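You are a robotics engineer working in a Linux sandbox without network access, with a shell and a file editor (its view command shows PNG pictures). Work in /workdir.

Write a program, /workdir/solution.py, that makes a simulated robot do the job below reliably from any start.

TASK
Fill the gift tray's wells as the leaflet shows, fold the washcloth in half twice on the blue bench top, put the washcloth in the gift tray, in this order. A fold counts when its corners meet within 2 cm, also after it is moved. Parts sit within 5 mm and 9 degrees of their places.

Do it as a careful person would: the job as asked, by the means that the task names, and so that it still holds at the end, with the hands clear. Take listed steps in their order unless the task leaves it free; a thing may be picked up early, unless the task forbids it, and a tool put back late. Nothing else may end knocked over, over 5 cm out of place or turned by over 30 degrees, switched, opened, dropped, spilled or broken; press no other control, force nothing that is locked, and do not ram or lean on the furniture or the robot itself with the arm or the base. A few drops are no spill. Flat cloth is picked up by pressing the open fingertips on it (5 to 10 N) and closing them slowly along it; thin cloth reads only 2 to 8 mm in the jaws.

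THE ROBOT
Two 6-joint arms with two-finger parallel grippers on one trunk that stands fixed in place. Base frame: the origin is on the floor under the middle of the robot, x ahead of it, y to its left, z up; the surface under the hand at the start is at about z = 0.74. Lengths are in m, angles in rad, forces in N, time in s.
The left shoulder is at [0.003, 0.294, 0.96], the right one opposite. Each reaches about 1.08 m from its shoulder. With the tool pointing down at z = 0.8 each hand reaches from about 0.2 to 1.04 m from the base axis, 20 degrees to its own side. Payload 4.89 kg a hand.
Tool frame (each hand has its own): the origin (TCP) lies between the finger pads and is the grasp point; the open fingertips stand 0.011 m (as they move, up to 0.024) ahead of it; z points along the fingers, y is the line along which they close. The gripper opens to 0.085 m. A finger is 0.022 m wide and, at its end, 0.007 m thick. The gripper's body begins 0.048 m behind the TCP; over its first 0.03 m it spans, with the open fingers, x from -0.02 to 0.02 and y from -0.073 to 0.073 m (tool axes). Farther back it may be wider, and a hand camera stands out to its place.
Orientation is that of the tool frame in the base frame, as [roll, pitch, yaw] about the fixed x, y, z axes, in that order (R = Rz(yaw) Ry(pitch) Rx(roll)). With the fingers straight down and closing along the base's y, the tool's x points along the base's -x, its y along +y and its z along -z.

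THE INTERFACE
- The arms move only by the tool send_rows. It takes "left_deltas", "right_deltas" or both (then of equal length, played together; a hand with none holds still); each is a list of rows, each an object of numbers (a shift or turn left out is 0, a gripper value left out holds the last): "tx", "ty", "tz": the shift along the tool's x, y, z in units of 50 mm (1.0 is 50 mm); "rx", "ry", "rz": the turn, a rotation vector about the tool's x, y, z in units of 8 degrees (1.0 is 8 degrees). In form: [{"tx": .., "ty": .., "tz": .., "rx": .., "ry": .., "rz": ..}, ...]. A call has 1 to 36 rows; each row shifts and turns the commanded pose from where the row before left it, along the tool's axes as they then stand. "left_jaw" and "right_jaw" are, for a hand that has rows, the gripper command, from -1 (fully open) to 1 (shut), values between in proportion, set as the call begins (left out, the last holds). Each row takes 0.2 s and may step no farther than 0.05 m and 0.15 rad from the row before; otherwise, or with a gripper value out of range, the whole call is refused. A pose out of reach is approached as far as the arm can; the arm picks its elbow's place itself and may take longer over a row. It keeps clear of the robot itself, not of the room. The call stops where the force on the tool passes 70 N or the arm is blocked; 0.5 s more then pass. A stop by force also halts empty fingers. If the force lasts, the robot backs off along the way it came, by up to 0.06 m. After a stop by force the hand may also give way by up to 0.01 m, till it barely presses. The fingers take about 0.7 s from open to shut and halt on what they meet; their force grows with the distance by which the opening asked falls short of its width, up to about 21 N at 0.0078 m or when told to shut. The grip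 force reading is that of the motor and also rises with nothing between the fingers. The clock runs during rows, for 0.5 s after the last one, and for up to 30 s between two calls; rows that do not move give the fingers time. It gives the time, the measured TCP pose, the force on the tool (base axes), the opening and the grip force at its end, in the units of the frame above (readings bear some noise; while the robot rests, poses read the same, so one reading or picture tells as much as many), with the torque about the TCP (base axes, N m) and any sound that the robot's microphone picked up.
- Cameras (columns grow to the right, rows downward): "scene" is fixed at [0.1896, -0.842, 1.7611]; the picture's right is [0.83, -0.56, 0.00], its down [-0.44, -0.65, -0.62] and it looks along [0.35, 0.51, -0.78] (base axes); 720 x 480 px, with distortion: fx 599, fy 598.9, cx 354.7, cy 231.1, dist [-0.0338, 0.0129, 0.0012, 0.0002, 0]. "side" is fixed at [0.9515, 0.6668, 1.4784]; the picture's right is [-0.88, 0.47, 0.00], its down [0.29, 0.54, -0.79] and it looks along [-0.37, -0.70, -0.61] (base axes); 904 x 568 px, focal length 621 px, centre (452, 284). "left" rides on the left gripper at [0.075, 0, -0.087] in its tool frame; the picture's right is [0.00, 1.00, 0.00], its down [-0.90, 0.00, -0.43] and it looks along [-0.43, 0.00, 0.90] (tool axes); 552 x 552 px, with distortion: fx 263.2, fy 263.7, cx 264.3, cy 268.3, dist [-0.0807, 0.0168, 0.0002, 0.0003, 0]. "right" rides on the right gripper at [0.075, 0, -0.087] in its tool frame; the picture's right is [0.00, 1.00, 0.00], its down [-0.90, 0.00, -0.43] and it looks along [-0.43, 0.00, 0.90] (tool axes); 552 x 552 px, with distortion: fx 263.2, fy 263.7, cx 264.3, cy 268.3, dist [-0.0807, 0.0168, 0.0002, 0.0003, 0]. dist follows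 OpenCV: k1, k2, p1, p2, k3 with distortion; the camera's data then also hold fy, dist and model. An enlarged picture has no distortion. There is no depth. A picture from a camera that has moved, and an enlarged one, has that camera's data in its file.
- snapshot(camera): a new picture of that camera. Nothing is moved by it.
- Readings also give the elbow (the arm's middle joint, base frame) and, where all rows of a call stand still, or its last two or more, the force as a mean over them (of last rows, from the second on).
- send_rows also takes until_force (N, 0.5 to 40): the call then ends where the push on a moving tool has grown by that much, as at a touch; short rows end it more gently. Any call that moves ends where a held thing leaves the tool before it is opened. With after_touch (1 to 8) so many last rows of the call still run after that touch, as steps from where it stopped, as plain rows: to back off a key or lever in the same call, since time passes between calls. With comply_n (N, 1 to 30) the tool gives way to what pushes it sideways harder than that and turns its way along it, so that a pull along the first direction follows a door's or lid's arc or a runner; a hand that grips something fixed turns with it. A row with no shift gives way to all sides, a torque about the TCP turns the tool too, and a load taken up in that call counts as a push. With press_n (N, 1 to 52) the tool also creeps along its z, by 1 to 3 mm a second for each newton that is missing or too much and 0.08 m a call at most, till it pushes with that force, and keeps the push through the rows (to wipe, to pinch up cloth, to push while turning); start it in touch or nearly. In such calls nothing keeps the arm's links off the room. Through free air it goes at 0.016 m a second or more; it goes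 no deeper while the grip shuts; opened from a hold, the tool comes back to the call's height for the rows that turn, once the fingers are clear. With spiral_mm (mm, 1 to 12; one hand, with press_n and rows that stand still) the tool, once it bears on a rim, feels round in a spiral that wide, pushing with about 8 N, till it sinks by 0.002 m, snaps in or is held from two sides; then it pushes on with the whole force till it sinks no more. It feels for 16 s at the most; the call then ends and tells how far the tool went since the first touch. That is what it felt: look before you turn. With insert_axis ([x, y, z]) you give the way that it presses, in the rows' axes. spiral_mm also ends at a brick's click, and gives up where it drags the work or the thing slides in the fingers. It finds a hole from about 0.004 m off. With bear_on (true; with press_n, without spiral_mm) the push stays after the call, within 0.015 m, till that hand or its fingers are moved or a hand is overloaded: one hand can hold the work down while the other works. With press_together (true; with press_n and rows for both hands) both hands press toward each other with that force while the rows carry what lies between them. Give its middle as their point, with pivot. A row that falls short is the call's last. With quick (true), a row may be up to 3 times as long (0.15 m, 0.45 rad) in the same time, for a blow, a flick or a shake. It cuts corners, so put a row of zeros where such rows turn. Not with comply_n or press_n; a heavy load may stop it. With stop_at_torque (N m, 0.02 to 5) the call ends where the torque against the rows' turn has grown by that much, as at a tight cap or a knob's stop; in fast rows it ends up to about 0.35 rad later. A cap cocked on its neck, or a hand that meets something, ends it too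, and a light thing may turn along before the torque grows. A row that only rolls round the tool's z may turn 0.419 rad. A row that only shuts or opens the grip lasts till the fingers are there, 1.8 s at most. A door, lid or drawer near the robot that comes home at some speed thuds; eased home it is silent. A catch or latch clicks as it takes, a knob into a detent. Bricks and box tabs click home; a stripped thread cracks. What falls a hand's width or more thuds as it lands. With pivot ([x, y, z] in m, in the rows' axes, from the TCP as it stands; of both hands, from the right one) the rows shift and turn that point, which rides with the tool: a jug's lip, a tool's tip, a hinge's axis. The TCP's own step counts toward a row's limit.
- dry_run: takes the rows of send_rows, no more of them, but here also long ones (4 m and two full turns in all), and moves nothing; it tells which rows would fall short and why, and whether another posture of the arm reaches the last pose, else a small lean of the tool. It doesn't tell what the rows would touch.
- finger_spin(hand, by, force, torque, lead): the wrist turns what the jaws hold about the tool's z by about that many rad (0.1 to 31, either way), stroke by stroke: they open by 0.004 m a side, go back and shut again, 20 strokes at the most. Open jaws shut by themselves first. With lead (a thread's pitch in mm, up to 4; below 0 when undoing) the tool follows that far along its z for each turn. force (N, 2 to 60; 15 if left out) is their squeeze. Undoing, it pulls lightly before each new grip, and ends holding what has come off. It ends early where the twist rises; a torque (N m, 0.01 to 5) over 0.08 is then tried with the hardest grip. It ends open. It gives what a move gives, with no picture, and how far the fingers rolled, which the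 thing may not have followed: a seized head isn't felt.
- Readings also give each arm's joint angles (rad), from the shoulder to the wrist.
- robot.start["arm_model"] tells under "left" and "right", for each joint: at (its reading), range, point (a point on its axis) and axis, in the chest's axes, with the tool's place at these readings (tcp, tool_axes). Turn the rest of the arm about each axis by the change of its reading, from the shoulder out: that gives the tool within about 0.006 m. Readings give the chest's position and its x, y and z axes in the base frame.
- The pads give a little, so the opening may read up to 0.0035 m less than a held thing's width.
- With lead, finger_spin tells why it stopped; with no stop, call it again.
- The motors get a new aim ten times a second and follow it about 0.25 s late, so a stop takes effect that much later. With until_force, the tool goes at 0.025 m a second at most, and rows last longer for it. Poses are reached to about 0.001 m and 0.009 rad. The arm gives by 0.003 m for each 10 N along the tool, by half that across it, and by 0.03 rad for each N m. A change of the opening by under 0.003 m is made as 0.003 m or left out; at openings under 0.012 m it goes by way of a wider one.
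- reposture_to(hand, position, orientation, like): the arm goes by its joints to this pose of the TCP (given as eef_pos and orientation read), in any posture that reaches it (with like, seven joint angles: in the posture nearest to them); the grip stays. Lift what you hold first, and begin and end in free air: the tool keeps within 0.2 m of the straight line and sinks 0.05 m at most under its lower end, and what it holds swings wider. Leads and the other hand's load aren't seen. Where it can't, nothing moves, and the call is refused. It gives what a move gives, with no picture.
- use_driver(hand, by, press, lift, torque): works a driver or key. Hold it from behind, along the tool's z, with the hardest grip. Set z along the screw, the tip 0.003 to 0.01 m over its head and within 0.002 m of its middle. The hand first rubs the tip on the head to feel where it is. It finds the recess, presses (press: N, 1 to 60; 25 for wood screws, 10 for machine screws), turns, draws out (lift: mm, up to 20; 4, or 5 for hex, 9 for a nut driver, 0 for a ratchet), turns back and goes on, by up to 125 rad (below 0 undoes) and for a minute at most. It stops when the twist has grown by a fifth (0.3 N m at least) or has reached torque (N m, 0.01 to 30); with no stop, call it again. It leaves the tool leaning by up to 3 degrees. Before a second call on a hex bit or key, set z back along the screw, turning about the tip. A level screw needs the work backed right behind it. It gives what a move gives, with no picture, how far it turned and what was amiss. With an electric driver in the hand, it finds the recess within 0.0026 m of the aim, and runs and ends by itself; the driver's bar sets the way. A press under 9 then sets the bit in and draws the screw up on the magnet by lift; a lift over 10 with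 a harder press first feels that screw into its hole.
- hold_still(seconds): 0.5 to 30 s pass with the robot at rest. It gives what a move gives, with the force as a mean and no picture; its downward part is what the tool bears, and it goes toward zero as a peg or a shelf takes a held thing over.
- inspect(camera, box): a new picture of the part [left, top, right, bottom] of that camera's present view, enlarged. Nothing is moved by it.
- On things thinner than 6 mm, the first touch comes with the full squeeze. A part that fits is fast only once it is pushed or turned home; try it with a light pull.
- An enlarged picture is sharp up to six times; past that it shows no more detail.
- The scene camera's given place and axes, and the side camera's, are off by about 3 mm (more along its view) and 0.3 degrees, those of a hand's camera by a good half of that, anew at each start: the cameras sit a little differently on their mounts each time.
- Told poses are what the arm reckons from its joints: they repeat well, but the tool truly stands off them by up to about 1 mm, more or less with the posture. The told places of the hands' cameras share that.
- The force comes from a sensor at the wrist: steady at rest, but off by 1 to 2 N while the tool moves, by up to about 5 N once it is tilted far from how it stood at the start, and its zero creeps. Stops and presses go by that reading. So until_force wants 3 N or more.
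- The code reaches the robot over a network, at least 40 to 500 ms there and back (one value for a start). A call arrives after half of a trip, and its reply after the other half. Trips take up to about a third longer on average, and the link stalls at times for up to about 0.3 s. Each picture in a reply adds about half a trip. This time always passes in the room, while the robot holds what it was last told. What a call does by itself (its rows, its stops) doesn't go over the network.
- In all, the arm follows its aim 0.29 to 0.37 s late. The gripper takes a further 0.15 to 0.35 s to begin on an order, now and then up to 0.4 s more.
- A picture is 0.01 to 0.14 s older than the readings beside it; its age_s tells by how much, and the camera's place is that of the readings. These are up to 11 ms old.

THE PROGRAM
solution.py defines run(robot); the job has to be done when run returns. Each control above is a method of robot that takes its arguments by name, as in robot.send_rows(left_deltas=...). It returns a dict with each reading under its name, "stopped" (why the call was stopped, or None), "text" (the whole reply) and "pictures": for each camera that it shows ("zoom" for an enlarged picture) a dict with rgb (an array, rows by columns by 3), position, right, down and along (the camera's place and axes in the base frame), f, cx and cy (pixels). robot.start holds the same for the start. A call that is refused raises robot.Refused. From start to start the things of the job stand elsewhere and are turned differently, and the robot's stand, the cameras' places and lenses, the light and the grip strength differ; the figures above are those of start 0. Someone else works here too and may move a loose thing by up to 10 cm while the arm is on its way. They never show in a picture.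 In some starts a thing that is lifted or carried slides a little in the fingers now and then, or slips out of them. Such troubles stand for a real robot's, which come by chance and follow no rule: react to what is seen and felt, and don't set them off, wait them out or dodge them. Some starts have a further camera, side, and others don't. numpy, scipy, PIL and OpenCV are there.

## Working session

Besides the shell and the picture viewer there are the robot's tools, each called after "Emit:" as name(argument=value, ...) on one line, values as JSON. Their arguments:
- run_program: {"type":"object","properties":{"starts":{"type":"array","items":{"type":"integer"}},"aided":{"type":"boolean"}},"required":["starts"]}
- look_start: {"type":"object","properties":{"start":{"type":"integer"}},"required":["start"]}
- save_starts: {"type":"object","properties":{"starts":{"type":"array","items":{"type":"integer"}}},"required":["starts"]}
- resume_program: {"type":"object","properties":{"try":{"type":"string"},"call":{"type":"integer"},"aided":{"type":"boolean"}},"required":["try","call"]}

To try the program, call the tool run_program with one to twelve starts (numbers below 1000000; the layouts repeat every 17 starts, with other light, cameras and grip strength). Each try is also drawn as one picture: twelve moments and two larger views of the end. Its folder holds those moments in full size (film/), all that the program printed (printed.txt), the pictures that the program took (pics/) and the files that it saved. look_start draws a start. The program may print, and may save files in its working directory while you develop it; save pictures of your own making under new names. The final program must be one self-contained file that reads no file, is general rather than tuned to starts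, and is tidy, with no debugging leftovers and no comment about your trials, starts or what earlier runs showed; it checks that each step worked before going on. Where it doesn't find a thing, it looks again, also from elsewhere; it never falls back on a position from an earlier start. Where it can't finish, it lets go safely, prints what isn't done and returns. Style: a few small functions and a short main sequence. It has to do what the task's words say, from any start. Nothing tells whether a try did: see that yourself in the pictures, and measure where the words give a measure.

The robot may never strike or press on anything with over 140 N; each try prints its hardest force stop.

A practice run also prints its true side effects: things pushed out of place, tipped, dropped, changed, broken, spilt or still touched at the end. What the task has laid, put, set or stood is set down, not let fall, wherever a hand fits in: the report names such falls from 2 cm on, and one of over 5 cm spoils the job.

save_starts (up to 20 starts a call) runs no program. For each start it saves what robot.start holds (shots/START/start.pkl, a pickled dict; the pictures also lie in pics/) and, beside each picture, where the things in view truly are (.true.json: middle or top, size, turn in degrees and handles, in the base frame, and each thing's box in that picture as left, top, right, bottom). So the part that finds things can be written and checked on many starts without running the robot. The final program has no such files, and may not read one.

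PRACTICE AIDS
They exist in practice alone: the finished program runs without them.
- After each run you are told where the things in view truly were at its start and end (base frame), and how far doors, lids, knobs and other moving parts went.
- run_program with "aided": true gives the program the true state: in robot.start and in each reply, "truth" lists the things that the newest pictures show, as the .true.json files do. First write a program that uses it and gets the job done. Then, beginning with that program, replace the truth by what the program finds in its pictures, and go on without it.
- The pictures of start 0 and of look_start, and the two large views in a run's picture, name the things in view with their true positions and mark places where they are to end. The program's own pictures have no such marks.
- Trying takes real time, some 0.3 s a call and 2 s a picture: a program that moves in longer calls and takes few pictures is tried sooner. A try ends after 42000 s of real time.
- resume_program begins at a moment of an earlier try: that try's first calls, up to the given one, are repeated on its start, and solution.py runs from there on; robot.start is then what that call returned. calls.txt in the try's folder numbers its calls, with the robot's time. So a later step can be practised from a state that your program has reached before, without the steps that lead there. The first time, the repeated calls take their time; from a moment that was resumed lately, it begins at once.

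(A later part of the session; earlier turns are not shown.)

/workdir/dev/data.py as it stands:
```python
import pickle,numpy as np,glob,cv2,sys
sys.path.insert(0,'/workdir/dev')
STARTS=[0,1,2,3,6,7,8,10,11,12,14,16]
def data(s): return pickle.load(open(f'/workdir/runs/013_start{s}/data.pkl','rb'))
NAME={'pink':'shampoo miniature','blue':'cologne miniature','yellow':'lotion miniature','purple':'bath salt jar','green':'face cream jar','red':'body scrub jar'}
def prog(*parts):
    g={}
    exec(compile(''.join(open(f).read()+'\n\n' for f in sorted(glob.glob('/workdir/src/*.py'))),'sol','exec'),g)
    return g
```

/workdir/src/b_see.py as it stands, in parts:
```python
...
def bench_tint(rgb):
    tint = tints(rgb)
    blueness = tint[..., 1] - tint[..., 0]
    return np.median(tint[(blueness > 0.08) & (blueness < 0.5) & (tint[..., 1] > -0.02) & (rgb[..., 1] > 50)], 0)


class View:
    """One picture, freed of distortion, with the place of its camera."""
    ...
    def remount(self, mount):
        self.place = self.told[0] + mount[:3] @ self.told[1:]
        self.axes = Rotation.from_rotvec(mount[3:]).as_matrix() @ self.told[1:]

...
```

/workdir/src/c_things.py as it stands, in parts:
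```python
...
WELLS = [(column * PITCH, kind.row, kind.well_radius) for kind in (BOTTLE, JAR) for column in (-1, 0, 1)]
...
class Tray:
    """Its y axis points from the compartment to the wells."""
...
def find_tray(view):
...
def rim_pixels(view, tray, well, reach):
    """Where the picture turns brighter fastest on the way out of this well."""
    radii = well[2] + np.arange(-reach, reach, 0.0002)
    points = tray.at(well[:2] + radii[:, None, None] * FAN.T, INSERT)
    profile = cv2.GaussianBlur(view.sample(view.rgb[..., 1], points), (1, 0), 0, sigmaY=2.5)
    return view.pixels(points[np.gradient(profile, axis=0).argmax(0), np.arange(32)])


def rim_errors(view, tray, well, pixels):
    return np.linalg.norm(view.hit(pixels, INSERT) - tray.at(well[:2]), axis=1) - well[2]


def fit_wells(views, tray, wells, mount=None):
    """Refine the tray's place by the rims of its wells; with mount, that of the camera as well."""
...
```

Emit:
run_program(starts=[0,1,2,7,11,14], aided=true)

```text
start 0: the program ran to its end; ended at 444 s after 190 calls; force stops 0; side effects: none; picture: runs/014_start0/film.png
truly, at the start (base frame, m): gift tray middle [0.673, -0.572, 0.756], turned 25.0 degrees; shampoo miniature middle [0.632, 0.351, 0.784], turned -135.0 degrees; cologne miniature middle [0.771, 0.072, 0.756], turned -7.0 degrees; lotion miniature middle [0.497, 0.083, 0.784], turned -68.0 degrees; bath salt jar middle [0.648, 0.069, 0.766], turned 149.0 degrees; face cream jar middle [0.722, 0.238, 0.766], turned -10.0 degrees; body scrub jar middle [0.675, 0.134, 0.766], turned 168.0 degrees; washcloth middle [0.643, -0.131, 0.743], its own corners [[0.495, -0.004, 0.743], [0.516, -0.278, 0.743], [0.793, -0.258, 0.743], [0.772, 0.018, 0.744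]], 100% lying open; blue bench top top [0.73, -0.15, 0.74], turned 90.0 degrees; gift tray top [0.699, -0.628, 0.745], turned 25.0 degrees; leaflet middle [0.938, -0.033, 0.873], turned -92.0 degrees
truly, at the end (base frame, m): gift tray middle [0.67, -0.571, 0.756], turned 23.0 degrees; shampoo miniature middle [0.567, -0.483, 0.789], turned 23.0 degrees; cologne miniature middle [0.623, -0.46, 0.789], turned 21.0 degrees; lotion miniature middle [0.677, -0.435, 0.789], turned 23.0 degrees; bath salt jar middle [0.59, -0.538, 0.771], turned 24.0 degrees; face cream jar middle [0.644, -0.513, 0.771], turned 23.0 degrees; body scrub jar middle [0.701, -0.49, 0.771], turned 22.0 degrees; washcloth middle [0.643, -0.131, 0.743], its own corners [[0.495, -0.004, 0.743], [0.516, -0.278, 0.743], [0.793, -0.258, 0.743], [0.772, 0.018, 0.744]], 100% lying open; blue bench top top [0.73, -0.15, 0.74], turned 90.0 degrees; gift tray top [0.695, -0.628, 0.745], turned 23.0 degrees

start 1: the program ran to its end; ended at 337 s after 172 calls; force stops 0; side effects: none; picture: runs/014_start1/film.png
truly, at the start (base frame, m): gift tray middle [0.78, -0.505, 0.756], turned -100.0 degrees; shampoo miniature middle [0.709, 0.177, 0.784], turned 104.0 degrees; cologne miniature middle [0.691, 0.349, 0.784], turned -42.0 degrees; lotion miniature middle [0.584, 0.061, 0.784], turned -156.0 degrees; bath salt jar middle [0.656, 0.1, 0.766], turned -91.0 degrees; face cream jar middle [0.538, 0.153, 0.766], turned -90.0 degrees; body scrub jar middle [0.904, 0.225, 0.766], turned 43.0 degrees; washcloth middle [0.71, -0.12, 0.743], its own corners [[0.546, -0.015, 0.743], [0.604, -0.284, 0.743], [0.876, -0.227, 0.743], [0.819, 0.045, 0.744]], 100% lying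 open; blue bench top top [0.83, -0.15, 0.74], turned 90.0 degrees; gift tray top [0.719, -0.494, 0.745], turned -100.0 degrees
truly, at the end (base frame, m): gift tray middle [0.781, -0.505, 0.756], turned -100.0 degrees; shampoo miniature middle [0.913, -0.468, 0.789], turned -96.0 degrees; cologne miniature middle [0.901, -0.527, 0.789], turned -102.0 degrees; lotion miniature middle [0.89, -0.586, 0.789], turned -100.0 degrees; bath salt jar middle [0.853, -0.457, 0.771], turned -100.0 degrees; face cream jar middle [0.842, -0.516, 0.771], turned -101.0 degrees; body scrub jar middle [0.831, -0.575, 0.771], turned -105.0 degrees; washcloth middle [0.71, -0.12, 0.743], its own corners [[0.546, -0.015, 0.743], [0.604, -0.284, 0.743], [0.876, -0.227, 0.743], [0.819, 0.045, 0.744]], 100% lying open; blue bench top top [0.83, -0.15, 0.74], turned 90.0 degrees; gift tray top [0.719, -0.494, 0.745], turned -100.0 degrees

start 2: the program ran to its end; ended at 552 s after 251 calls; force stops 0; side effects: none; picture: runs/014_start2/film.png
truly, at the start (base frame, m): gift tray middle [0.778, -0.476, 0.756], turned 66.0 degrees; shampoo miniature middle [0.955, 0.212, 0.784], turned 68.0 degrees; cologne miniature middle [0.854, 0.271, 0.784], turned -150.0 degrees; lotion miniature middle [0.699, 0.347, 0.784], turned -135.0 degrees; bath salt jar middle [0.549, 0.309, 0.766], turned 131.0 degrees; face cream jar middle [0.774, 0.167, 0.766], turned 0.0 degrees; body scrub jar middle [0.627, 0.411, 0.766], turned -1.0 degrees; washcloth middle [0.773, -0.045, 0.743], its own corners [[0.606, 0.054, 0.743], [0.673, -0.212, 0.743], [0.943, -0.146, 0.743], [0.876, 0.124, 0.744]], 100% lying open; blue bench top top [0.83, -0.05, 0.74], turned 90.0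 degrees; gift tray top [0.836, -0.501, 0.745], turned 66.0 degrees
truly, at the end (base frame, m): gift tray middle [0.777, -0.473, 0.756], turned 63.0 degrees; shampoo miniature middle [0.641, -0.47, 0.789], turned 65.0 degrees; cologne miniature middle [0.67, -0.417, 0.789], turned 62.0 degrees; lotion miniature middle [0.696, -0.363, 0.789], turned 62.0 degrees; bath salt jar middle [0.695, -0.497, 0.771], turned 62.0 degrees; face cream jar middle [0.724, -0.444, 0.771], turned 69.0 degrees; body scrub jar middle [0.749, -0.392, 0.771], turned 61.0 degrees; washcloth middle [0.773, -0.045, 0.743], its own corners [[0.606, 0.054, 0.743], [0.673, -0.212, 0.743], [0.943, -0.146, 0.743], [0.876, 0.124, 0.744]], 100% lying open; blue bench top top [0.83, -0.05, 0.74], turned 90.0 degrees; gift tray top [0.833, -0.501, 0.745], turned 63.0 degrees

start 7: the program ran to its end; ended at 569 s after 231 calls; force stops 0; side effects: none; picture: runs/014_start7/film.png
truly, at the start (base frame, m): gift tray middle [0.835, -0.302, 0.756], turned 77.0 degrees; shampoo miniature middle [0.804, 0.331, 0.784], turned -96.0 degrees; cologne miniature middle [0.844, 0.239, 0.784], turned -106.0 degrees; lotion miniature middle [0.661, 0.295, 0.784], turned -179.0 degrees; bath salt jar middle [0.688, 0.369, 0.766], turned -107.0 degrees; face cream jar middle [0.723, 0.512, 0.766], turned -85.0 degrees; body scrub jar middle [0.694, 0.439, 0.766], turned 29.0 degrees; washcloth middle [0.825, 0.083, 0.743], its own corners [[0.669, 0.199, 0.743], [0.71, -0.073, 0.743], [0.984, -0.033, 0.743], [0.942, 0.242, 0.744]], 100% lying open; blue bench top top [0.93, 0.0, 0.74], turned 90.0 degrees; gift tray top [0.896, -0.316, 0.745], turned 77.0 degrees
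truly, at the end (base frame, m): gift tray middle [0.837, -0.302, 0.756], turned 77.0 degrees; shampoo miniature middle [0.704, -0.333, 0.789], turned 75.0 degrees; cologne miniature middle [0.72, -0.275, 0.789], turned 75.0 degrees; lotion miniature middle [0.733, -0.216, 0.789], turned 75.0 degrees; bath salt jar middle [0.763, -0.346, 0.771], turned 74.0 degrees; face cream jar middle [0.778, -0.287, 0.771], turned 78.0 degrees; body scrub jar middle [0.791, -0.23, 0.771], turned 78.0 degrees; washcloth middle [0.825, 0.083, 0.743], its own corners [[0.668, 0.199, 0.743], [0.71, -0.073, 0.743], [0.984, -0.033, 0.743], [0.943, 0.242, 0.744]], 100% lying open; blue bench top top [0.93, 0.0, 0.74], turned 90.0 degrees; gift tray top [0.898, -0.317, 0.745], turned 77.0 degrees

start 11: the program ran to its end; ended at 476 s after 256 calls; force stops 0; side effects: none; picture: runs/014_start11/film.png
truly, at the start (base frame, m): gift tray middle [0.814, -0.359, 0.756], turned -53.0 degrees; shampoo miniature middle [0.696, 0.26, 0.784], turned -87.0 degrees; cologne miniature middle [0.802, 0.494, 0.784], turned 107.0 degrees; lotion miniature middle [0.642, 0.313, 0.784], turned 68.0 degrees; bath salt jar middle [0.851, 0.314, 0.766], turned -19.0 degrees; face cream jar middle [0.774, 0.28, 0.766], turned 162.0 degrees; body scrub jar middle [0.886, 0.389, 0.766], turned 17.0 degrees; washcloth middle [0.713, 0.058, 0.743], its own corners [[0.559, 0.177, 0.743], [0.593, -0.096, 0.743], [0.869, -0.063, 0.743], [0.836, 0.213, 0.744]], 100% lying open; blue bench top top [0.88, 0.05, 0.74], turned 90.0 degrees; gift tray top [0.765, -0.397, 0.745], turned -53.0 degrees
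truly, at the end (base frame, m): gift tray middle [0.815, -0.359, 0.756], turned -53.0 degrees; shampoo miniature middle [0.876, -0.236, 0.789], turned -53.0 degrees; cologne miniature middle [0.912, -0.284, 0.789], turned -52.0 degrees; lotion miniature middle [0.949, -0.332, 0.789], turned -51.0 degrees; bath salt jar middle [0.828, -0.274, 0.771], turned -53.0 degrees; face cream jar middle [0.865, -0.321, 0.771], turned -51.0 degrees; body scrub jar middle [0.902, -0.37, 0.771], turned -48.0 degrees; washcloth middle [0.713, 0.058, 0.743], its own corners [[0.559, 0.177, 0.743], [0.593, -0.096, 0.743], [0.869, -0.063, 0.743], [0.836, 0.213, 0.744]], 100% lying open; blue bench top top [0.88, 0.05, 0.74], turned 90.0 degrees; gift tray top [0.766, -0.397, 0.745], turned -53.0 degrees

start 14: the program ran to its end; ended at 117 s after 60 calls; force stops 0; side effects: none; picture: runs/014_start14/film.png
truly, at the start (base frame, m): gift tray middle [0.76, -0.403, 0.756], turned 143.0 degrees; shampoo miniature middle [0.617, 0.394, 0.784], turned 83.0 degrees; cologne miniature middle [0.852, 0.345, 0.784], turned -88.0 degrees; lotion miniature middle [0.957, 0.147, 0.784], turned -55.0 degrees; bath salt jar middle [0.785, 0.18, 0.766], turned 62.0 degrees; face cream jar middle [0.62, 0.162, 0.766], turned 1.0 degrees; body scrub jar middle [0.644, 0.261, 0.766], turned 109.0 degrees; washcloth middle [0.712, -0.013, 0.743], its own corners [[0.549, 0.093, 0.743], [0.606, -0.176, 0.743], [0.878, -0.12, 0.743], [0.821, 0.152, 0.744]], 100% lying open; blue bench top top [0.88, -0.05, 0.74], turned 90.0 degrees; gift tray top [0.798, -0.354, 0.745], turned 143.0 degrees
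truly, at the end (base frame, m): gift tray middle [0.761, -0.403, 0.756], turned 143.0 degrees; shampoo miniature middle [0.736, -0.536, 0.789], turned 144.0 degrees; cologne miniature middle [0.886, 0.396, 0.756], turned -32.0 degrees; lotion miniature middle [0.957, 0.147, 0.784], turned -55.0 degrees; bath salt jar middle [0.785, 0.18, 0.766], turned 62.0 degrees; face cream jar middle [0.62, 0.162, 0.766], turned 1.0 degrees; body scrub jar middle [0.644, 0.261, 0.766], turned 109.0 degrees; washcloth middle [0.712, -0.013, 0.743], its own corners [[0.549, 0.093, 0.743], [0.606, -0.176, 0.743], [0.878, -0.12, 0.743], [0.821, 0.152, 0.744]], 100% lying open; blue bench top top [0.88, -0.05, 0.74], turned 90.0 degrees; gift tray top [0.799, -0.353, 0.745], turned 143.0 degrees
```

```bash
cd /workdir; tail -32 runs/014_start14/log.txt | cut -c1-260; for s in 0 1 2 7 11; do echo == $s; grep -E '^> (insert|read_label|take|read_top)|STOP|TEXT|Not' runs/014_start$s/log.txt | grep -v 'lower.*STOP' | grep -v 'take True' | grep -v 'read_label None' | cut -c1-230; done
```

```text
  38 77 insert/aim_at_well 16 l [0.5206, 0.5604, 1.1498] g48.4 F[0, 0, 0] r [0.7978, -0.5391, 0.9136] g31.6 F[0, 0, -1] 
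  39 inspect insert/aim_at_well
> fit_wells [761.0, -404.8] 142.8 mis 0.01 [] err [1.0, -1.8]
  40 80 insert/seat 5 r [0.7354, -0.537, 0.8698] g31.6 F[0, 0, 0] 
  41 82 insert/seat/lower 3 r [0.7354, -0.536, 0.8282] g31.6 F[0, 0, 0] 
  42 86 insert/seat/lower 20 r [0.7358, -0.5355, 0.8006] g31.6 F[0, 0, 0] STOP stopped in row 18 (right hand): the force on the tool changed by as much as was asked; the commanded pose now lies on the row's line, as far along as the tool got
  43 88 insert/release 1 r [0.7358, -0.5355, 0.8006] g40.4 F[0, 0, 0] 
  44 90 insert/release 4 r [0.7359, -0.5356, 0.9145] g40.4 F[0, 0, -1] 
> insert True pink pos [-1.1, 1.3] z 0.745 yaw 1 tilt 0
  45 92 survey 8 l [0.5997, 0.2696, 1.2001] g85.2 F[0, 1, 0] r [0.6009, -0.3789, 1.2008] g85.2 F[0, 0, 0] 
  46 snapshot survey
  47 snapshot survey
> survey tray [763.4, -403.6] 142.8 parts {'blue': [849.0, 342.0], 'yellow': [956.0, 145.0], 'purple': [783.0, 177.0], 'green': [620.0, 160.0], 'red': [643.0, 258.0]}
  48 96 relay/look_closely 9 l [0.819, 0.3444, 0.8792] g85.2 F[0, 0, 0] r [0.5208, -0.5605, 1.1495] g85.2 F[0, 0, 0] 
  49 inspect relay/look_closely
> look_closely blue [851.0, 345.3] hd None err [-1.0, 0.3] tilt 0
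> best_stand [0.605, -0.24, 0.795, 5.498, 0.0, -0.0]
  50 98 relay/take 1 l [0.8506, 0.3455, 0.8798] g48.4 F[0, 0, 0] r [0.5207, -0.5595, 1.1496] g48.4 F[0, 0, 0] 
  51 99 relay/take 1 l [0.8512, 0.3454, 0.8804] g48.4 F[0, 0, 0] 
  52 104 relay/take 2 l [0.8512, 0.3454, 0.7949] g48.4 F[0, 0, 0] 
  53 106 relay/take 3 l [0.8511, 0.3455, 0.7948] g32.0 F[0, 0, 0] 
  54 107 relay/take 3 l [0.8506, 0.3449, 0.9156] g0.0 F[0, 0, 0] STOP stopped in row 3 (left hand): the held thing left the tool; the commanded pose is now the measured one
> take False left blue [0.851, 0.345, 0.795, 0.0, 0.0, 0.0]
  55 110 survey 9 l [0.5998, 0.2704, 1.2] g84.8 F[0, 0, 0] r [0.6002, -0.3801, 1.2] g85.2 F[0, 0, 0] 
  56 snapshot survey
  57 snapshot survey
> survey tray [763.2, -403.5] 142.8 parts {'blue': [883.0, 392.0, np.float64(1.0094727789415168)], 'yellow': [955.0, 144.0], 'purple': [783.0, 177.0], 'green': [620.0, 160.0], 'red': [643.0, 258.0]}
  58 114 relay/look_closely 10 l [0.8535, 0.391, 0.8797] g84.8 F[0, 1, 0] r [0.5204, -0.5606, 1.1508] g85.2 F[0, 0, 0] 
  59 inspect relay/look_closely
> look_closely blue [885.2, 395.8] hd 1.0084739464488486 err [-0.8, -0.2] tilt 90
Not done: the blue part is out of reach
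  60 117  11 l [0.5202, 0.5594, 1.1503] g84.8 F[0, 0, 0] r [0.5201, -0.5594, 1.1499] g85.2 F[0, 0, 0] 
== 0
> read_top_view [-1, 0, 1, -1, 0, 1]
> read_label rel -107 err 1.0
> insert True pink pos [1.1, 1.9] z 0.745 yaw -1 tilt 0
> read_label rel -42 err 1.6
> insert True blue pos [2.5, 1.3] z 0.745 yaw -3 tilt 0
> read_label rel -101 err 0.9
> insert True yellow pos [2.5, 2.5] z 0.745 yaw -1 tilt 0
> read_label rel -86 err 0.0
> take False right purple [0.647, 0.069, 0.789, 1.92, -0.0, 0.0]
> insert False purple pos [397.1, 515.1] z 0.740 yaw 129 tilt 0
> read_label rel -79 err 0.2
> insert True purple pos [-0.4, 0.9] z 0.745 yaw 0 tilt 0
> read_label rel -47 err 1.5
   TEXT t: 388.0 | left_eef_pos: [0.5198, 0.5603, 1.1504] | left_orientation: [-3.138, 0.002, -3.138] | left_ft_force: [0.4, 0.4, 0.3] | left_mean force: [0.5, 0.42, 0.11] | left_wrist_torque: [-0.06, 0.05, 0.01] | left_finger_gap
> insert True green pos [-1.3, 2.5] z 0.745 yaw 0 tilt 0
> read_label rel -70 err -0.2
> insert True red pos [1.2, 1.4] z 0.745 yaw -1 tilt 0
== 1
> read_top_view [-1, 0, 1, -1, 0, 1]
> read_label rel 76 err -1.8
> insert True pink pos [-0.4, 3.6] z 0.745 yaw 4 tilt 0
> read_label rel -91 err 1.1
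  58 101 insert/take 3 r [0.5472, 0.2683, 0.9156] g17.9 F[0, 0, 0] STOP stopped in row 3 (right hand): the held thing left the tool; the commanded pose is now the measured one
> take False right blue [0.547, 0.269, 0.795, 1.396, 0.0, 0.0]
> insert False blue pos [-721.6, -484.8] z 0.740 yaw 59 tilt 0
> read_label rel -78 err 1.3
> insert True blue pos [0.8, 2.0] z 0.745 yaw -2 tilt 0
> read_label rel -106 err 1.2
> insert True yellow pos [1.8, 1.4] z 0.745 yaw 0 tilt 0
> read_label rel -36 err 4.1
> insert True purple pos [-0.8, 1.6] z 0.745 yaw 0 tilt 0
> read_label rel -47 err 2.6
  121 234 insert/take 3 r [0.5365, 0.1516, 0.9144] g23.2 F[0, 0, -1] STOP stopped in row 3 (right hand): the held thing left the tool; the commanded pose is now the measured one
> take False right green [0.536, 0.152, 0.789, 0.873, 0.0, 0.0]
> insert False green pos [-588.5, -397.3] z 0.740 yaw -11 tilt 0
> read_label rel -67 err 1.1
> insert True green pos [0.2, 1.0] z 0.745 yaw -1 tilt 0
> read_label rel 73 err -0.1
> insert True red pos [1.3, 0.4] z 0.745 yaw -5 tilt 0
== 2
> read_top_view [-1, 0, 1, -1, 0, 1]
  22 41 relay/stand 12 l [0.7425, 0.183, 0.9139] g0.0 F[0, 0, 0] r [0.5201, -0.5604, 1.1498] g48.4 F[0, 0, 1] STOP stopped in row 8 (left hand): the held thing left the tool; the commanded pose is now the measured one
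   TEXT t: 40.6 | left_eef_pos: [0.7425, 0.183, 0.9139] | left_orientation: [-3.14, 0.155, 2.987] | left_ft_force: [-0.3, 0.0, -0.4] | left_wrist_torque: [0.01, -0.03, 0.01] | left_finger_gap: 0.0 | left_grasp_force: 24.4 | left_j
> read_label rel 63 err -0.7
   TEXT t: 122.2 | left_eef_pos: [0.5196, 0.56, 1.1502] | left_orientation: [3.139, 0.002, -3.136] | left_ft_force: [0.2, 0.0, 0.3] | left_mean force: [-0.1, -0.21, 0.08] | left_wrist_torque: [0.0, 0.0, -0.01] | left_finger_gap: 0
> insert True pink pos [1.1, 4.2] z 0.745 yaw 1 tilt 0
> read_label rel -45 err 1.3
> insert True blue pos [1.5, 2.1] z 0.745 yaw -2 tilt 0
> read_label rel -43 err 1.1
  126 265 insert/take 3 r [0.6059, 0.1653, 0.9147] g0.0 F[-1, 0, -1] STOP stopped in row 3 (right hand): the held thing left the tool; the commanded pose is now the measured one
> take False right yellow [0.607, 0.165, 0.795, 1.047, 0.075, 0.13]
> insert False yellow pos [505.9, 315.5] z 0.733 yaw 99 tilt 90
> read_label rel 77 err -1.1
> insert True yellow pos [3.4, 1.8] z 0.745 yaw -1 tilt 0
> read_label rel 92 err 1.0
> insert True purple pos [0.8, 2.3] z 0.745 yaw -1 tilt 0
> read_label rel 34 err -3.5
   TEXT t: 469.1 | left_eef_pos: [0.5196, 0.5601, 1.1501] | left_orientation: [3.14, 0.0, 3.136] | left_ft_force: [0.1, 0.5, -0.1] | left_mean force: [0.02, 0.28, 0.15] | left_wrist_torque: [-0.05, 0.0, 0.02] | left_finger_gap: 0.
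> insert True green pos [1.8, -0.6] z 0.745 yaw 6 tilt 0
> read_label rel -57 err 2.0
> insert True red pos [0.5, 0.7] z 0.745 yaw -2 tilt 0
== 7
> read_top_view [-1, 0, 1, -1, 0, 1]
> read_label rel -66 err 0.7
> insert True pink pos [-1.7, 2.0] z 0.745 yaw -2 tilt 0
> read_label rel -76 err 1.2
> insert True blue pos [-0.1, 0.6] z 0.745 yaw -1 tilt 0
> read_label rel -73 err 0.5
> insert True yellow pos [0.1, 0.9] z 0.745 yaw -1 tilt 0
> read_label rel -38 err 3.2
> insert True purple pos [-1.2, 0.8] z 0.745 yaw -3 tilt 0
> take False left green [0.725, 0.511, 0.789, 0.349, 0.0, 0.0]
> read_label rel -84 err -0.3
   TEXT t: 474.9 | left_eef_pos: [0.5195, 0.5605, 1.15] | left_orientation: [3.138, 0.0, 3.14] | left_ft_force: [0.3, 0.0, -0.4] | left_mean force: [0.1, -0.34, -0.33] | left_wrist_torque: [0.0, 0.06, 0.01] | left_finger_gap: 0.05
> insert True green pos [1.3, -0.1] z 0.745 yaw 1 tilt 0
> read_label rel 47 err -1.7
> insert True red pos [0.8, 0.0] z 0.745 yaw 1 tilt 0
== 11
> read_top_view [-1, 0, 1, -1, 0, 1]
> read_label rel -61 err 1.8
  37 66 insert/take 3 r [0.6174, -0.192, 0.9144] g20.9 F[1, 0, 0] STOP stopped in row 3 (right hand): the held thing left the tool; the commanded pose is now the measured one
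> take False right pink [0.617, -0.192, 0.795, 4.712, -0.0, -0.0]
> insert False pink pos [-184.5, -165.6] z 0.738 yaw -64 tilt 12
> read_label rel -47 err 1.6
> insert True pink pos [-2.5, 2.7] z 0.745 yaw 0 tilt 0
  65 113 relay/stand 24 l [0.7402, 0.2569, 0.9154] g9.3 F[1, -1, -1] r [0.5205, -0.56, 1.1503] g48.1 F[0, 0, 0] STOP stopped in row 9 (left hand): the held thing left the tool; the commanded pose is now the measured one
   TEXT t: 113.4 | left_eef_pos: [0.7402, 0.2569, 0.9154] | left_orientation: [3.135, 0.002, 3.104] | left_ft_force: [0.7, -0.7, -1.2] | left_wrist_torque: [0.12, 0.11, 0.0] | left_finger_gap: 0.0093 | left_grasp_force: 1.8 | left
> read_label rel 88 err -0.6
> insert True blue pos [-1.7, 4.0] z 0.745 yaw 1 tilt 0
> read_label rel 90 err -1.1
> insert True yellow pos [-0.7, 3.9] z 0.745 yaw 2 tilt 0
> read_label rel -63 err 1.4
> insert True purple pos [-1.3, 1.9] z 0.745 yaw 0 tilt 0
> read_label rel -93 err -0.8
> insert True green pos [0.3, 2.6] z 0.745 yaw 2 tilt 0
> read_label rel 31 err -3.4
  253 469 insert/seat 3 r [0.9018, -0.3694, 0.7939] g37.1 F[0, 0, 0] STOP stopped in row 3 (right hand): it sank and bears again, or is held from two sides; the commanded pose is now the measured one
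   TEXT t: 469.2 | left_eef_pos: [0.5206, 0.5603, 1.1498] | left_orientation: [-3.14, 0.0, 3.14] | left_ft_force: [0.7, -0.7, -0.6] | left_mean force: [0.74, -0.67, -0.71] | left_wrist_torque: [0.12, 0.11, 0.02] | left_finger_gap:
> insert True red pos [2.1, 1.9] z 0.745 yaw 5 tilt 0
```

```bash
cd /workdir; grep -B7 -A5 'take False' runs/014_start0/log.txt | cut -c1-200; echo; grep -B8 -A4 'take False' runs/014_start7/log.txt | cut -c1-200; echo; sed -n '/^  22 41/,/^  45 /p' runs/014_start2/log.txt | grep -v -E 'snapshot|inspect' | cut -c1-170;  grep -m1 'TEXT' runs/014_start2/log.txt; cat runs/014_start14/printed.txt; cat runs/014_start2/printed.txt
```

```text
> best_insertion ([0.647, 0.069, 0.789, 1.92, -0.0, 0.0], np.float64(-0.68), 0)
  106 235 insert/take 19 l [0.5199, 0.5594, 1.1499] g53.9 F[0, 0, 0] r [0.6471, 0.0688, 0.8794] g54.2 F[0, 0, 1] 
  107 236 insert/take 1 r [0.6472, 0.0688, 0.8805] g54.2 F[0, 0, 0] 
  108 240 insert/take 3 r [0.6472, 0.0683, 0.789] g54.2 F[0, 0, 1] 
  109 243 insert/take 3 r [0.6472, 0.0683, 0.7891] g0.0 F[0, 0, 1] 
  110 245 insert/take 1 r [0.6472, 0.0683, 0.7891] g53.9 F[0, 0, 1] 
  111 246 insert/take 3 r [0.6466, 0.0693, 0.9149] g53.9 F[0, 0, 0] 
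> take False right purple [0.647, 0.069, 0.789, 1.92, -0.0, 0.0]
> insert False purple pos [397.1, 515.1] z 0.740 yaw 129 tilt 0
  112 250 survey 16 l [0.6003, 0.2699, 1.2002] g85.3 F[0, 1, 0] r [0.5995, -0.3803, 1.1993] g85.3 F[0, 0, 0] 
  113 snapshot survey
  114 snapshot survey
> survey tray [673.9, -571.4] 24.5 parts {'purple': [733.0, 94.0], 'green': [720.0, 238.0], 'red': [673.0, 135.0]}

> look_closely green [724.7, 511.1] hd None err [1.7, -0.9] tilt 0
> best_stand [0.65, -0.105, 0.789, 5.76, 0.0, -0.0]
  157 368 relay/take 2 l [0.7247, 0.5109, 0.8796] g54.4 F[0, 0, -1] r [0.5202, -0.5598, 1.1501] g54.4 F[0, 0, 0] 
  158 370 relay/take 1 l [0.7245, 0.5109, 0.8806] g54.4 F[0, -1, -1] 
  159 374 relay/take 3 l [0.7245, 0.511, 0.7888] g54.4 F[0, 0, 0] 
  160 377 relay/take 3 l [0.7246, 0.5109, 0.7887] g0.0 F[0, 0, 0] 
  161 379 relay/take 1 l [0.7246, 0.5109, 0.7887] g54.4 F[0, -1, 0] 
  162 381 relay/take 3 l [0.725, 0.5113, 0.9154] g54.4 F[0, 0, -1] 
> take False left green [0.725, 0.511, 0.789, 0.349, 0.0, 0.0]
  163 384 survey 9 l [0.5991, 0.2701, 1.1996] g85.1 F[0, 0, -1] r [0.5989, -0.3791, 1.1998] g85.1 F[0, 0, 0] 
  164 snapshot survey
  165 snapshot survey
> survey tray [836.2, -304.6] 77.5 parts {'green': [790.0, 547.0], 'red': [698.0, 436.0]}

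  22 41 relay/stand 12 l [0.7425, 0.183, 0.9139] g0.0 F[0, 0, 0] r [0.5201, -0.5604, 1.1498] g48.4 F[0, 0, 1] STOP stopped in row 8 (left hand): the held thing left the t
   TEXT t: 40.6 | left_eef_pos: [0.7425, 0.183, 0.9139] | left_orientation: [-3.14, 0.155, 2.987] | left_ft_force: [-0.3, 0.0, -0.4] | left_wrist_torque: [0.01, -0.03, 0.
  23 43 survey 8 l [0.5996, 0.2701, 1.2003] g85.2 F[0, 0, 0] r [0.6, -0.3799, 1.2] g85.2 F[1, 0, 0] 
> survey tray [781.0, -476.4] 66.1 parts {'pink': [803.0, 189.0], 'blue': [852.0, 268.0], 'yellow': [699.0, 345.0], 'purple': [549.0, 307.0], 'green': [772.0, 165.0], 're
  26 47 relay/look_closely 9 l [0.7755, 0.1981, 0.8797] g85.2 F[0, 0, 0] r [0.5205, -0.5608, 1.1505] g85.2 F[0, 0, 0] 
> look_closely pink [803.4, 189.1] hd None err [-0.6, -1.9] tilt 0
> best_stand [0.605, 0.165, 0.795, 6.021, 0.0, -0.0]
  28 50 relay/take 8 l [0.803, 0.189, 0.8796] g48.4 F[0, 0, 0] r [0.5197, -0.5594, 1.1502] g48.4 F[0, 0, 0] 
  29 51 relay/take 1 l [0.8034, 0.1903, 0.88] g48.4 F[0, 0, 0] 
  30 56 relay/take 2 l [0.8035, 0.1885, 0.7951] g48.4 F[0, 0, 0] 
  31 58 relay/take 3 l [0.8034, 0.1883, 0.7954] g31.6 F[0, 0, 0] 
  32 59 relay/take 3 l [0.8037, 0.1896, 0.9146] g31.6 F[0, 0, -1] 
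> take True left pink [0.803, 0.189, 0.795, 0.698, 0.0, 0.0]
  33 62 relay/stand 8 l [0.6047, 0.1641, 0.9144] g31.6 F[0, 0, 0] r [0.5203, -0.5605, 1.1496] g48.4 F[0, 0, 1] 
  34 62 relay/stand 1 l [0.6051, 0.1646, 0.88] g31.6 F[0, 0, 0] 
  35 66 relay/stand/lower 4 l [0.6049, 0.1649, 0.8029] g31.6 F[0, 0, 0] 
  36 68 relay/stand/lower 9 l [0.6052, 0.165, 0.7954] g31.6 F[0, 0, 1] STOP stopped in row 6 (left hand): the force on the tool changed by as much as was asked; the comma
  37 70 relay/stand/release 1 l [0.6052, 0.165, 0.7954] g40.4 F[0, 0, 0] 
  38 72 relay/stand/release 4 l [0.6045, 0.1653, 0.9154] g40.4 F[0, 0, 0] 
  39 74 survey 7 l [0.5992, 0.269, 1.1997] g85.2 F[0, 0, 0] r [0.6002, -0.3796, 1.2003] g85.2 F[0, 0, 0] 
> survey tray [780.5, -476.4] 66.0 parts {'pink': [607.0, 162.0], 'blue': [852.0, 269.0], 'yellow': [699.0, 345.0], 'purple': [549.0, 307.0], 'green': [773.0, 165.0], 're
  42 79 insert/look_closely 14 l [0.5205, 0.5601, 1.1501] g85.2 F[0, 0, 0] r [0.5852, 0.1395, 0.8784] g85.2 F[0, 0, 0] 
> look_closely pink [606.8, 164.8] hd None err [-0.2, 0.8] tilt 0
> read_label rel 63 err -0.7
> best_insertion ([0.607, 0.165, 0.795, 5.934, 0.282, -0.103], np.float64(-0.7), 0.3)
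  44 82 insert/take 11 l [0.5207, 0.5596, 1.1502] g48.4 F[0, 0, 0] r [0.6072, 0.1649, 0.8807] g48.4 F[1, 1, 1] 
  45 84 insert/take 1 r [0.6068, 0.1641, 0.8795] g48.0 F[1, 0, 0] 
   TEXT t: 40.6 | left_eef_pos: [0.7425, 0.183, 0.9139] | left_orientation: [-3.14, 0.155, 2.987] | left_ft_force: [-0.3, 0.0, -0.4] | left_wrist_torque: [0.01, -0.03, 0.01] | left_finger_gap: 0.0 | left_grasp_force: 24.4 | left_joint angles: [0.147, 0.562, 0.0, 1.492, 2.208, 1.567, -0.009] | left_elbow: [0.2831, 0.38, 1.3198] | right_eef_pos: [0.5201, -0.5604, 1.1498] | right_orientation: [-3.141, -0.002, -3.142] | right_ft_f
```

View /workdir/runs/014_start2/film.png

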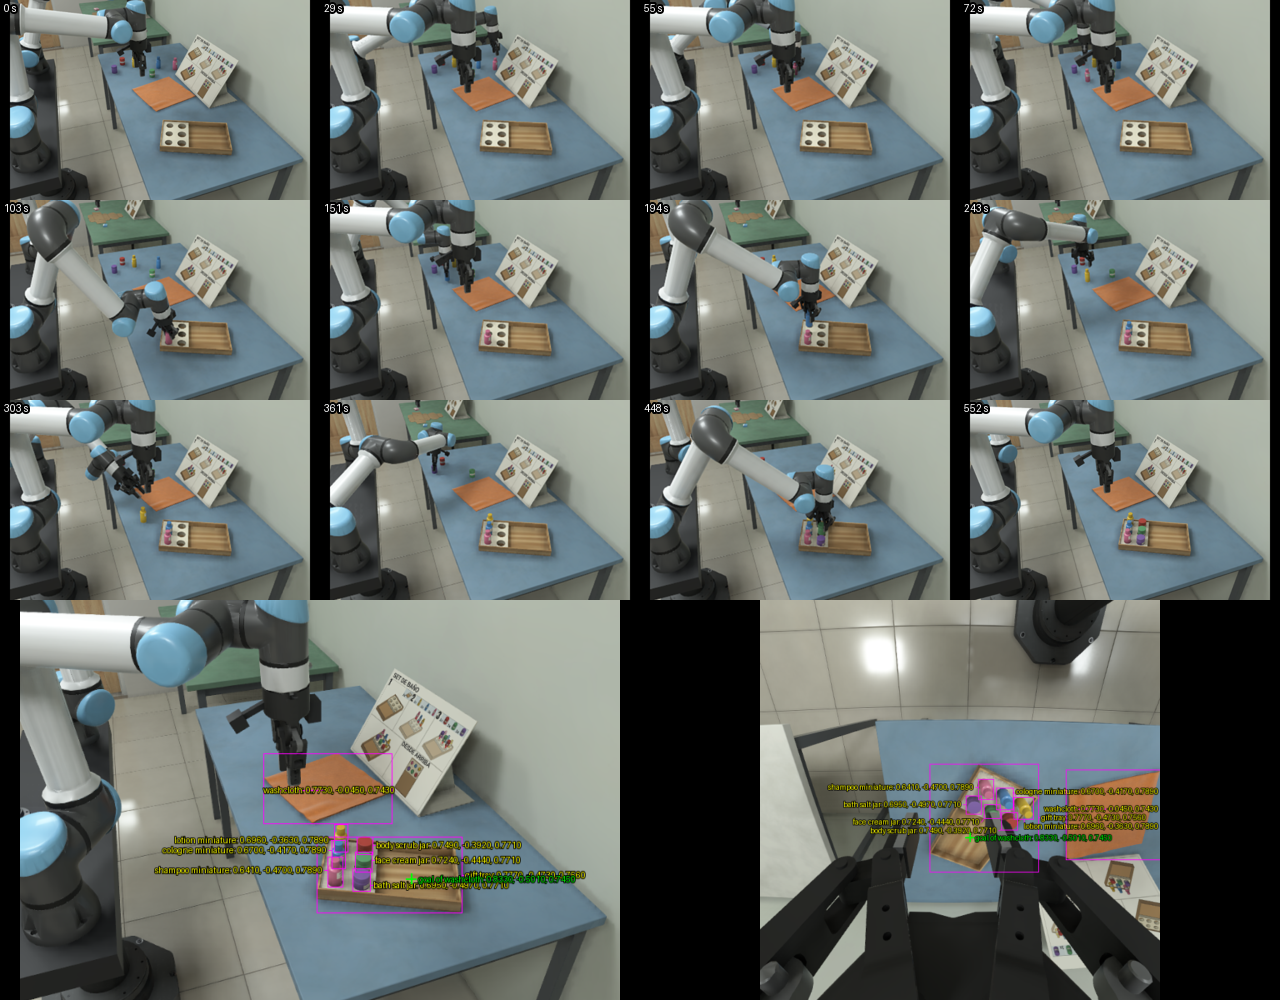

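```bash
cd /workdir; for s in 0 1 2 7 11; do echo == $s; grep -E 'lower.*STOP|seat 3 ' runs/014_start$s/log.txt | sed -E 's/.* (relay|insert)\/([a-z]*).*, (0\.[0-9]*)\] g([0-9.]*) F(\[[^]]*\]).*/\2 \3 g\4 \5/' | tr '\n' ';'; echo; grep 'fit_wells' runs/014_start$s/log.txt | cut -c13-100 | tr '\n' ';'; echo; done; cd dev; cat > t7.py <<'E'
from data import *
g=prog(); globals().update(g)
R=[]
for s in STARTS:
    D=data(s); ref={h:bench_tint(p['rgb']) for _,h,p,_,_ in D[:2]}
    V=lambda tg:[View(p,np.zeros(6),ref[h]) for tag,h,p,_,_ in D if tag==tg]
    tr=find_tray(V('survey')[1]); vs=V('tray'); tr,m,_=fit_wells(vs,tr,WELLS,np.zeros(6))
    R.append((tr,[(v,i,rim_pixels(v,tr,w,.002)) for v in vs for i,w in enumerate(WELLS)]))
def err(x):
    p,d,r1,r2=x[:4]; W=[(c*p,y,r) for y,r in((.0905+d/2,r1),(.0905-d/2,r2)) for c in(-1,0,1)]; out=[]
    for k,(tr,rims) in enumerate(R):
        y=x[4+9*k:13+9*k]; t=Tray(tr.xy+y[:2],tr.yaw+y[2])
        for v,i,px in rims[::6]: v.remount(y[3:])
        out+=[rim_errors(v,t,W[i],px) for v,i,px in rims]+[.002*y[3:]/np.array([.002]*3+[.004]*3)]
    return np.concatenate(out)
f=least_squares(err,np.r_[.059,.059,.0167,.0195,np.zeros(9*len(R))],loss='soft_l1',f_scale=.0003,x_scale=.001,max_nfev=12)
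print(f.x[:4]*1e3,np.median(abs(f.fun))*1e3); print(np.round(f.x[4:].reshape(-1,9)[:,3:]*1e3,1))
E
python3 t7.py
```

```text
== 0
stand 0.7956 g31.6 [1, 0, 1];seat 0.7995 g31.6 [0, 0, 1];stand 0.7966 g31.6 [-1, 2, 2];seat 0.8004 g31.6 [0, 0, 1];seat 0.8 g31.6 [0, 0, 1];seat 0.794 g37.5 [0, 0, 0];stand 0.7893 g37.2 [1, 0, 0];seat 0.8117 g37.5 [0, 0, 0];seat 0.794 g37.5 [-2, -4, 9];seat 0.7943 g37.5 [0, 0, 2];
[672.0, -570.9] 24.5 mis 0.19 [-0.0, -0.8, -0.2, 0.3, -1.5, -1.0] err [-1.0, 1.1];[672.3, -570.5] 24.7 mis 0.00 [] err [-0.7, 1.5];[673.2, -570.2] 24.6 mis 0.02 [] err [0.2, 1.8];[673.2, -568.6] 24.7 mis 0.01 [] err [0.2, 3.4];[671.9, -570.8] 24.5 mis 0.16 [] err [-1.1, 1.2];[673.8, -570.9] 24.7 mis 0.16 [] err [0.8, 1.1];[671.1, -570.0] 23.5 mis 0.02 [] err [1.1, 1.0];
== 1
seat 0.8034 g31.2 [0, 0, 0];stand 0.7959 g31.5 [0, 0, 0];seat 0.7998 g31.5 [1, 1, 1];seat 0.7998 g31.2 [0, 0, 0];seat 0.7941 g37.6 [-1, 0, 0];seat 0.7939 g38.0 [1, 0, 0];stand 0.7891 g38.0 [0, 0, 0];seat 0.7982 g37.2 [0, -1, 1];
[781.6, -504.8] 259.4 mis 0.20 [0.3, -2.0, -2.0, 4.2, -1.6, -1.2] err [1.6, 0.2];[783.2, -505.4] 259.8 mis 0.01 [] err [3.2, -0.4];[783.1, -505.3] 259.5 mis 0.05 [] err [2.1, -0.3];[782.6, -506.9] 259.5 mis 0.01 [] err [1.6, -1.9];[782.1, -504.7] 259.4 mis 0.16 [] err [1.1, 0.3];[781.7, -505.1] 259.5 mis 0.04 [] err [0.7, -0.1];[781.3, -506.0] 259.4 mis 0.01 [] err [0.3, -1.0];
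== 2
stand 0.7954 g31.6 [0, 0, 1];seat 0.8184 g32.0 [1, 0, 0];seat 0.8002 g32.0 [-2, -2, 7];stand 0.7954 g31.6 [0, 0, 0];seat 0.7994 g32.0 [-1, 0, 0];stand 0.7974 g31.2 [0, 0, 1];stand 0.7959 g31.2 [1, 0, 0];seat 0.8011 g31.6 [0, 0, 1];seat 0.7942 g37.6 [0, 0, 1];stand 0.7896 g37.2 [0, 0, 0];seat 0.8118 g38.0 [-2, -2, 0];seat 0.7934 g38.0 [-5, 0, 9];stand 0.7892 g37.2 [0, 0, 1];seat 0.7978 g37.2 [0, 0, 2];
[777.7, -475.6] 66.0 mis 0.19 [0.4, -0.8, 0.1, 3.3, 0.2, -1.8] err [-0.3, 0.4];[777.5, -475.6] 65.9 mis 0.02 [] err [-0.5, 0.4];[774.7, -476.2] 64.5 mis 0.02 [] err [-1.3, 0.8];[775.1, -474.7] 64.5 mis 0.02 [] err [-0.9, 2.3];[774.6, -476.8] 64.4 mis 0.18 [] err [-1.4, 0.2];[776.3, -475.8] 64.5 mis 0.18 [] err [0.3, 1.2];[776.8, -472.5] 63.0 mis 0.16 [] err [-0.2, 0.5];
== 7
stand 0.7951 g31.7 [0, 0, 1];seat 0.8004 g31.4 [0, 0, 1];stand 0.7957 g31.7 [0, 0, 1];seat 0.8002 g32.0 [0, 0, 1];stand 0.7946 g32.0 [0, 0, 1];seat 0.7993 g31.7 [0, 0, 1];stand 0.7889 g37.1 [0, 0, 0];seat 0.7945 g38.1 [0, 0, 0];stand 0.7896 g38.1 [1, 0, 1];seat 0.8129 g38.1 [-1, 1, 1];seat 0.7946 g38.1 [-4, -1, 8];stand 0.7886 g38.1 [0, 0, 0];seat 0.7946 g37.8 [-1, 0, 2];
[833.7, -302.8] 77.4 mis 0.18 [0.7, 0.7, 3.4, 1.7, -1.3, -1.5] err [-1.3, -0.8];[832.9, -304.8] 77.3 mis 0.02 [] err [-2.1, -2.8];[833.7, -304.0] 77.6 mis 0.01 [] err [-0.3, -1.0];[833.8, -304.2] 77.2 mis 0.01 [] err [-1.2, -1.2];[834.9, -304.2] 77.4 mis 0.17 [] err [-0.1, -1.2];[835.2, -304.4] 77.4 mis 0.16 [] err [0.2, -1.4];[836.5, -302.2] 76.5 mis 0.20 [] err [-0.5, -0.2];
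== 11
stand 0.7958 g31.9 [0, -2, 0];seat 0.7995 g31.3 [0, 0, 0];stand 0.7952 g31.6 [0, 0, 0];seat 0.8008 g31.9 [0, 0, 1];stand 0.7952 g31.9 [1, -1, -1];seat 0.7998 g31.6 [0, 0, 0];stand 0.7884 g37.7 [1, 0, 0];seat 0.7938 g37.7 [1, 0, 0];stand 0.7886 g37.7 [2, -1, 0];stand 0.789 g38.0 [0, 0, 1];seat 0.7937 g38.0 [1, 0, 0];stand 0.7908 g37.1 [1, -1, 0];seat 0.8123 g37.1 [0, 1, 0];seat 0.7939 g37.1 [0, 0, 0];
[816.0, -357.9] 307.5 mis 0.18 [1.3, -1.0, 4.4, 5.8, -2.1, 0.0] err [2.0, 1.1];[816.2, -355.9] 307.8 mis 0.00 [] err [2.2, 3.1];[817.3, -357.6] 307.8 mis 0.04 [] err [3.3, 1.4];[817.6, -358.9] 307.8 mis 0.03 [] err [3.6, 0.1];[816.5, -357.3] 308.1 mis 0.18 [] err [2.5, 1.7];[816.3, -358.5] 308.1 mis 0.02 [] err [2.3, 0.5];[816.6, -359.9] 308.2 mis 0.01 [] err [2.6, -0.9];
[59.36424598 59.35870559 16.62511205 19.57855674] 0.10654128095926273
[[ 0.4 -0.6 -1.4 -0.  -0.2 -0. ]
 [ 0.7 -0.3 -3.   0.3 -0.   0. ]
 [ 0.4  0.3 -0.8  0.3 -0.4 -0.1]
 [-0.2  0.6  0.8  0.5  0.  -0.1]
 [ 1.  -0.1  0.2  0.3 -1.6 -0.2]
 [ 0.8  1.   2.3  1.4 -0.9 -0.2]
 [ 1.5 -0.4 -0.1  0.  -0.6 -0.1]
 [ 0.3 -0.7  1.8  0.2 -0.2 -0. ]
 [ 0.9  0.2  3.4  1.4 -2.9 -0.2]
 [ 0.1 -1.4  0.2  0.4 -0.6 -0.2]
 [-2.  -0.3 -1.   0.3  0.  -0. ]
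 [ 0.2  0.5  1.7  1.6  0.1  0.1]]
```

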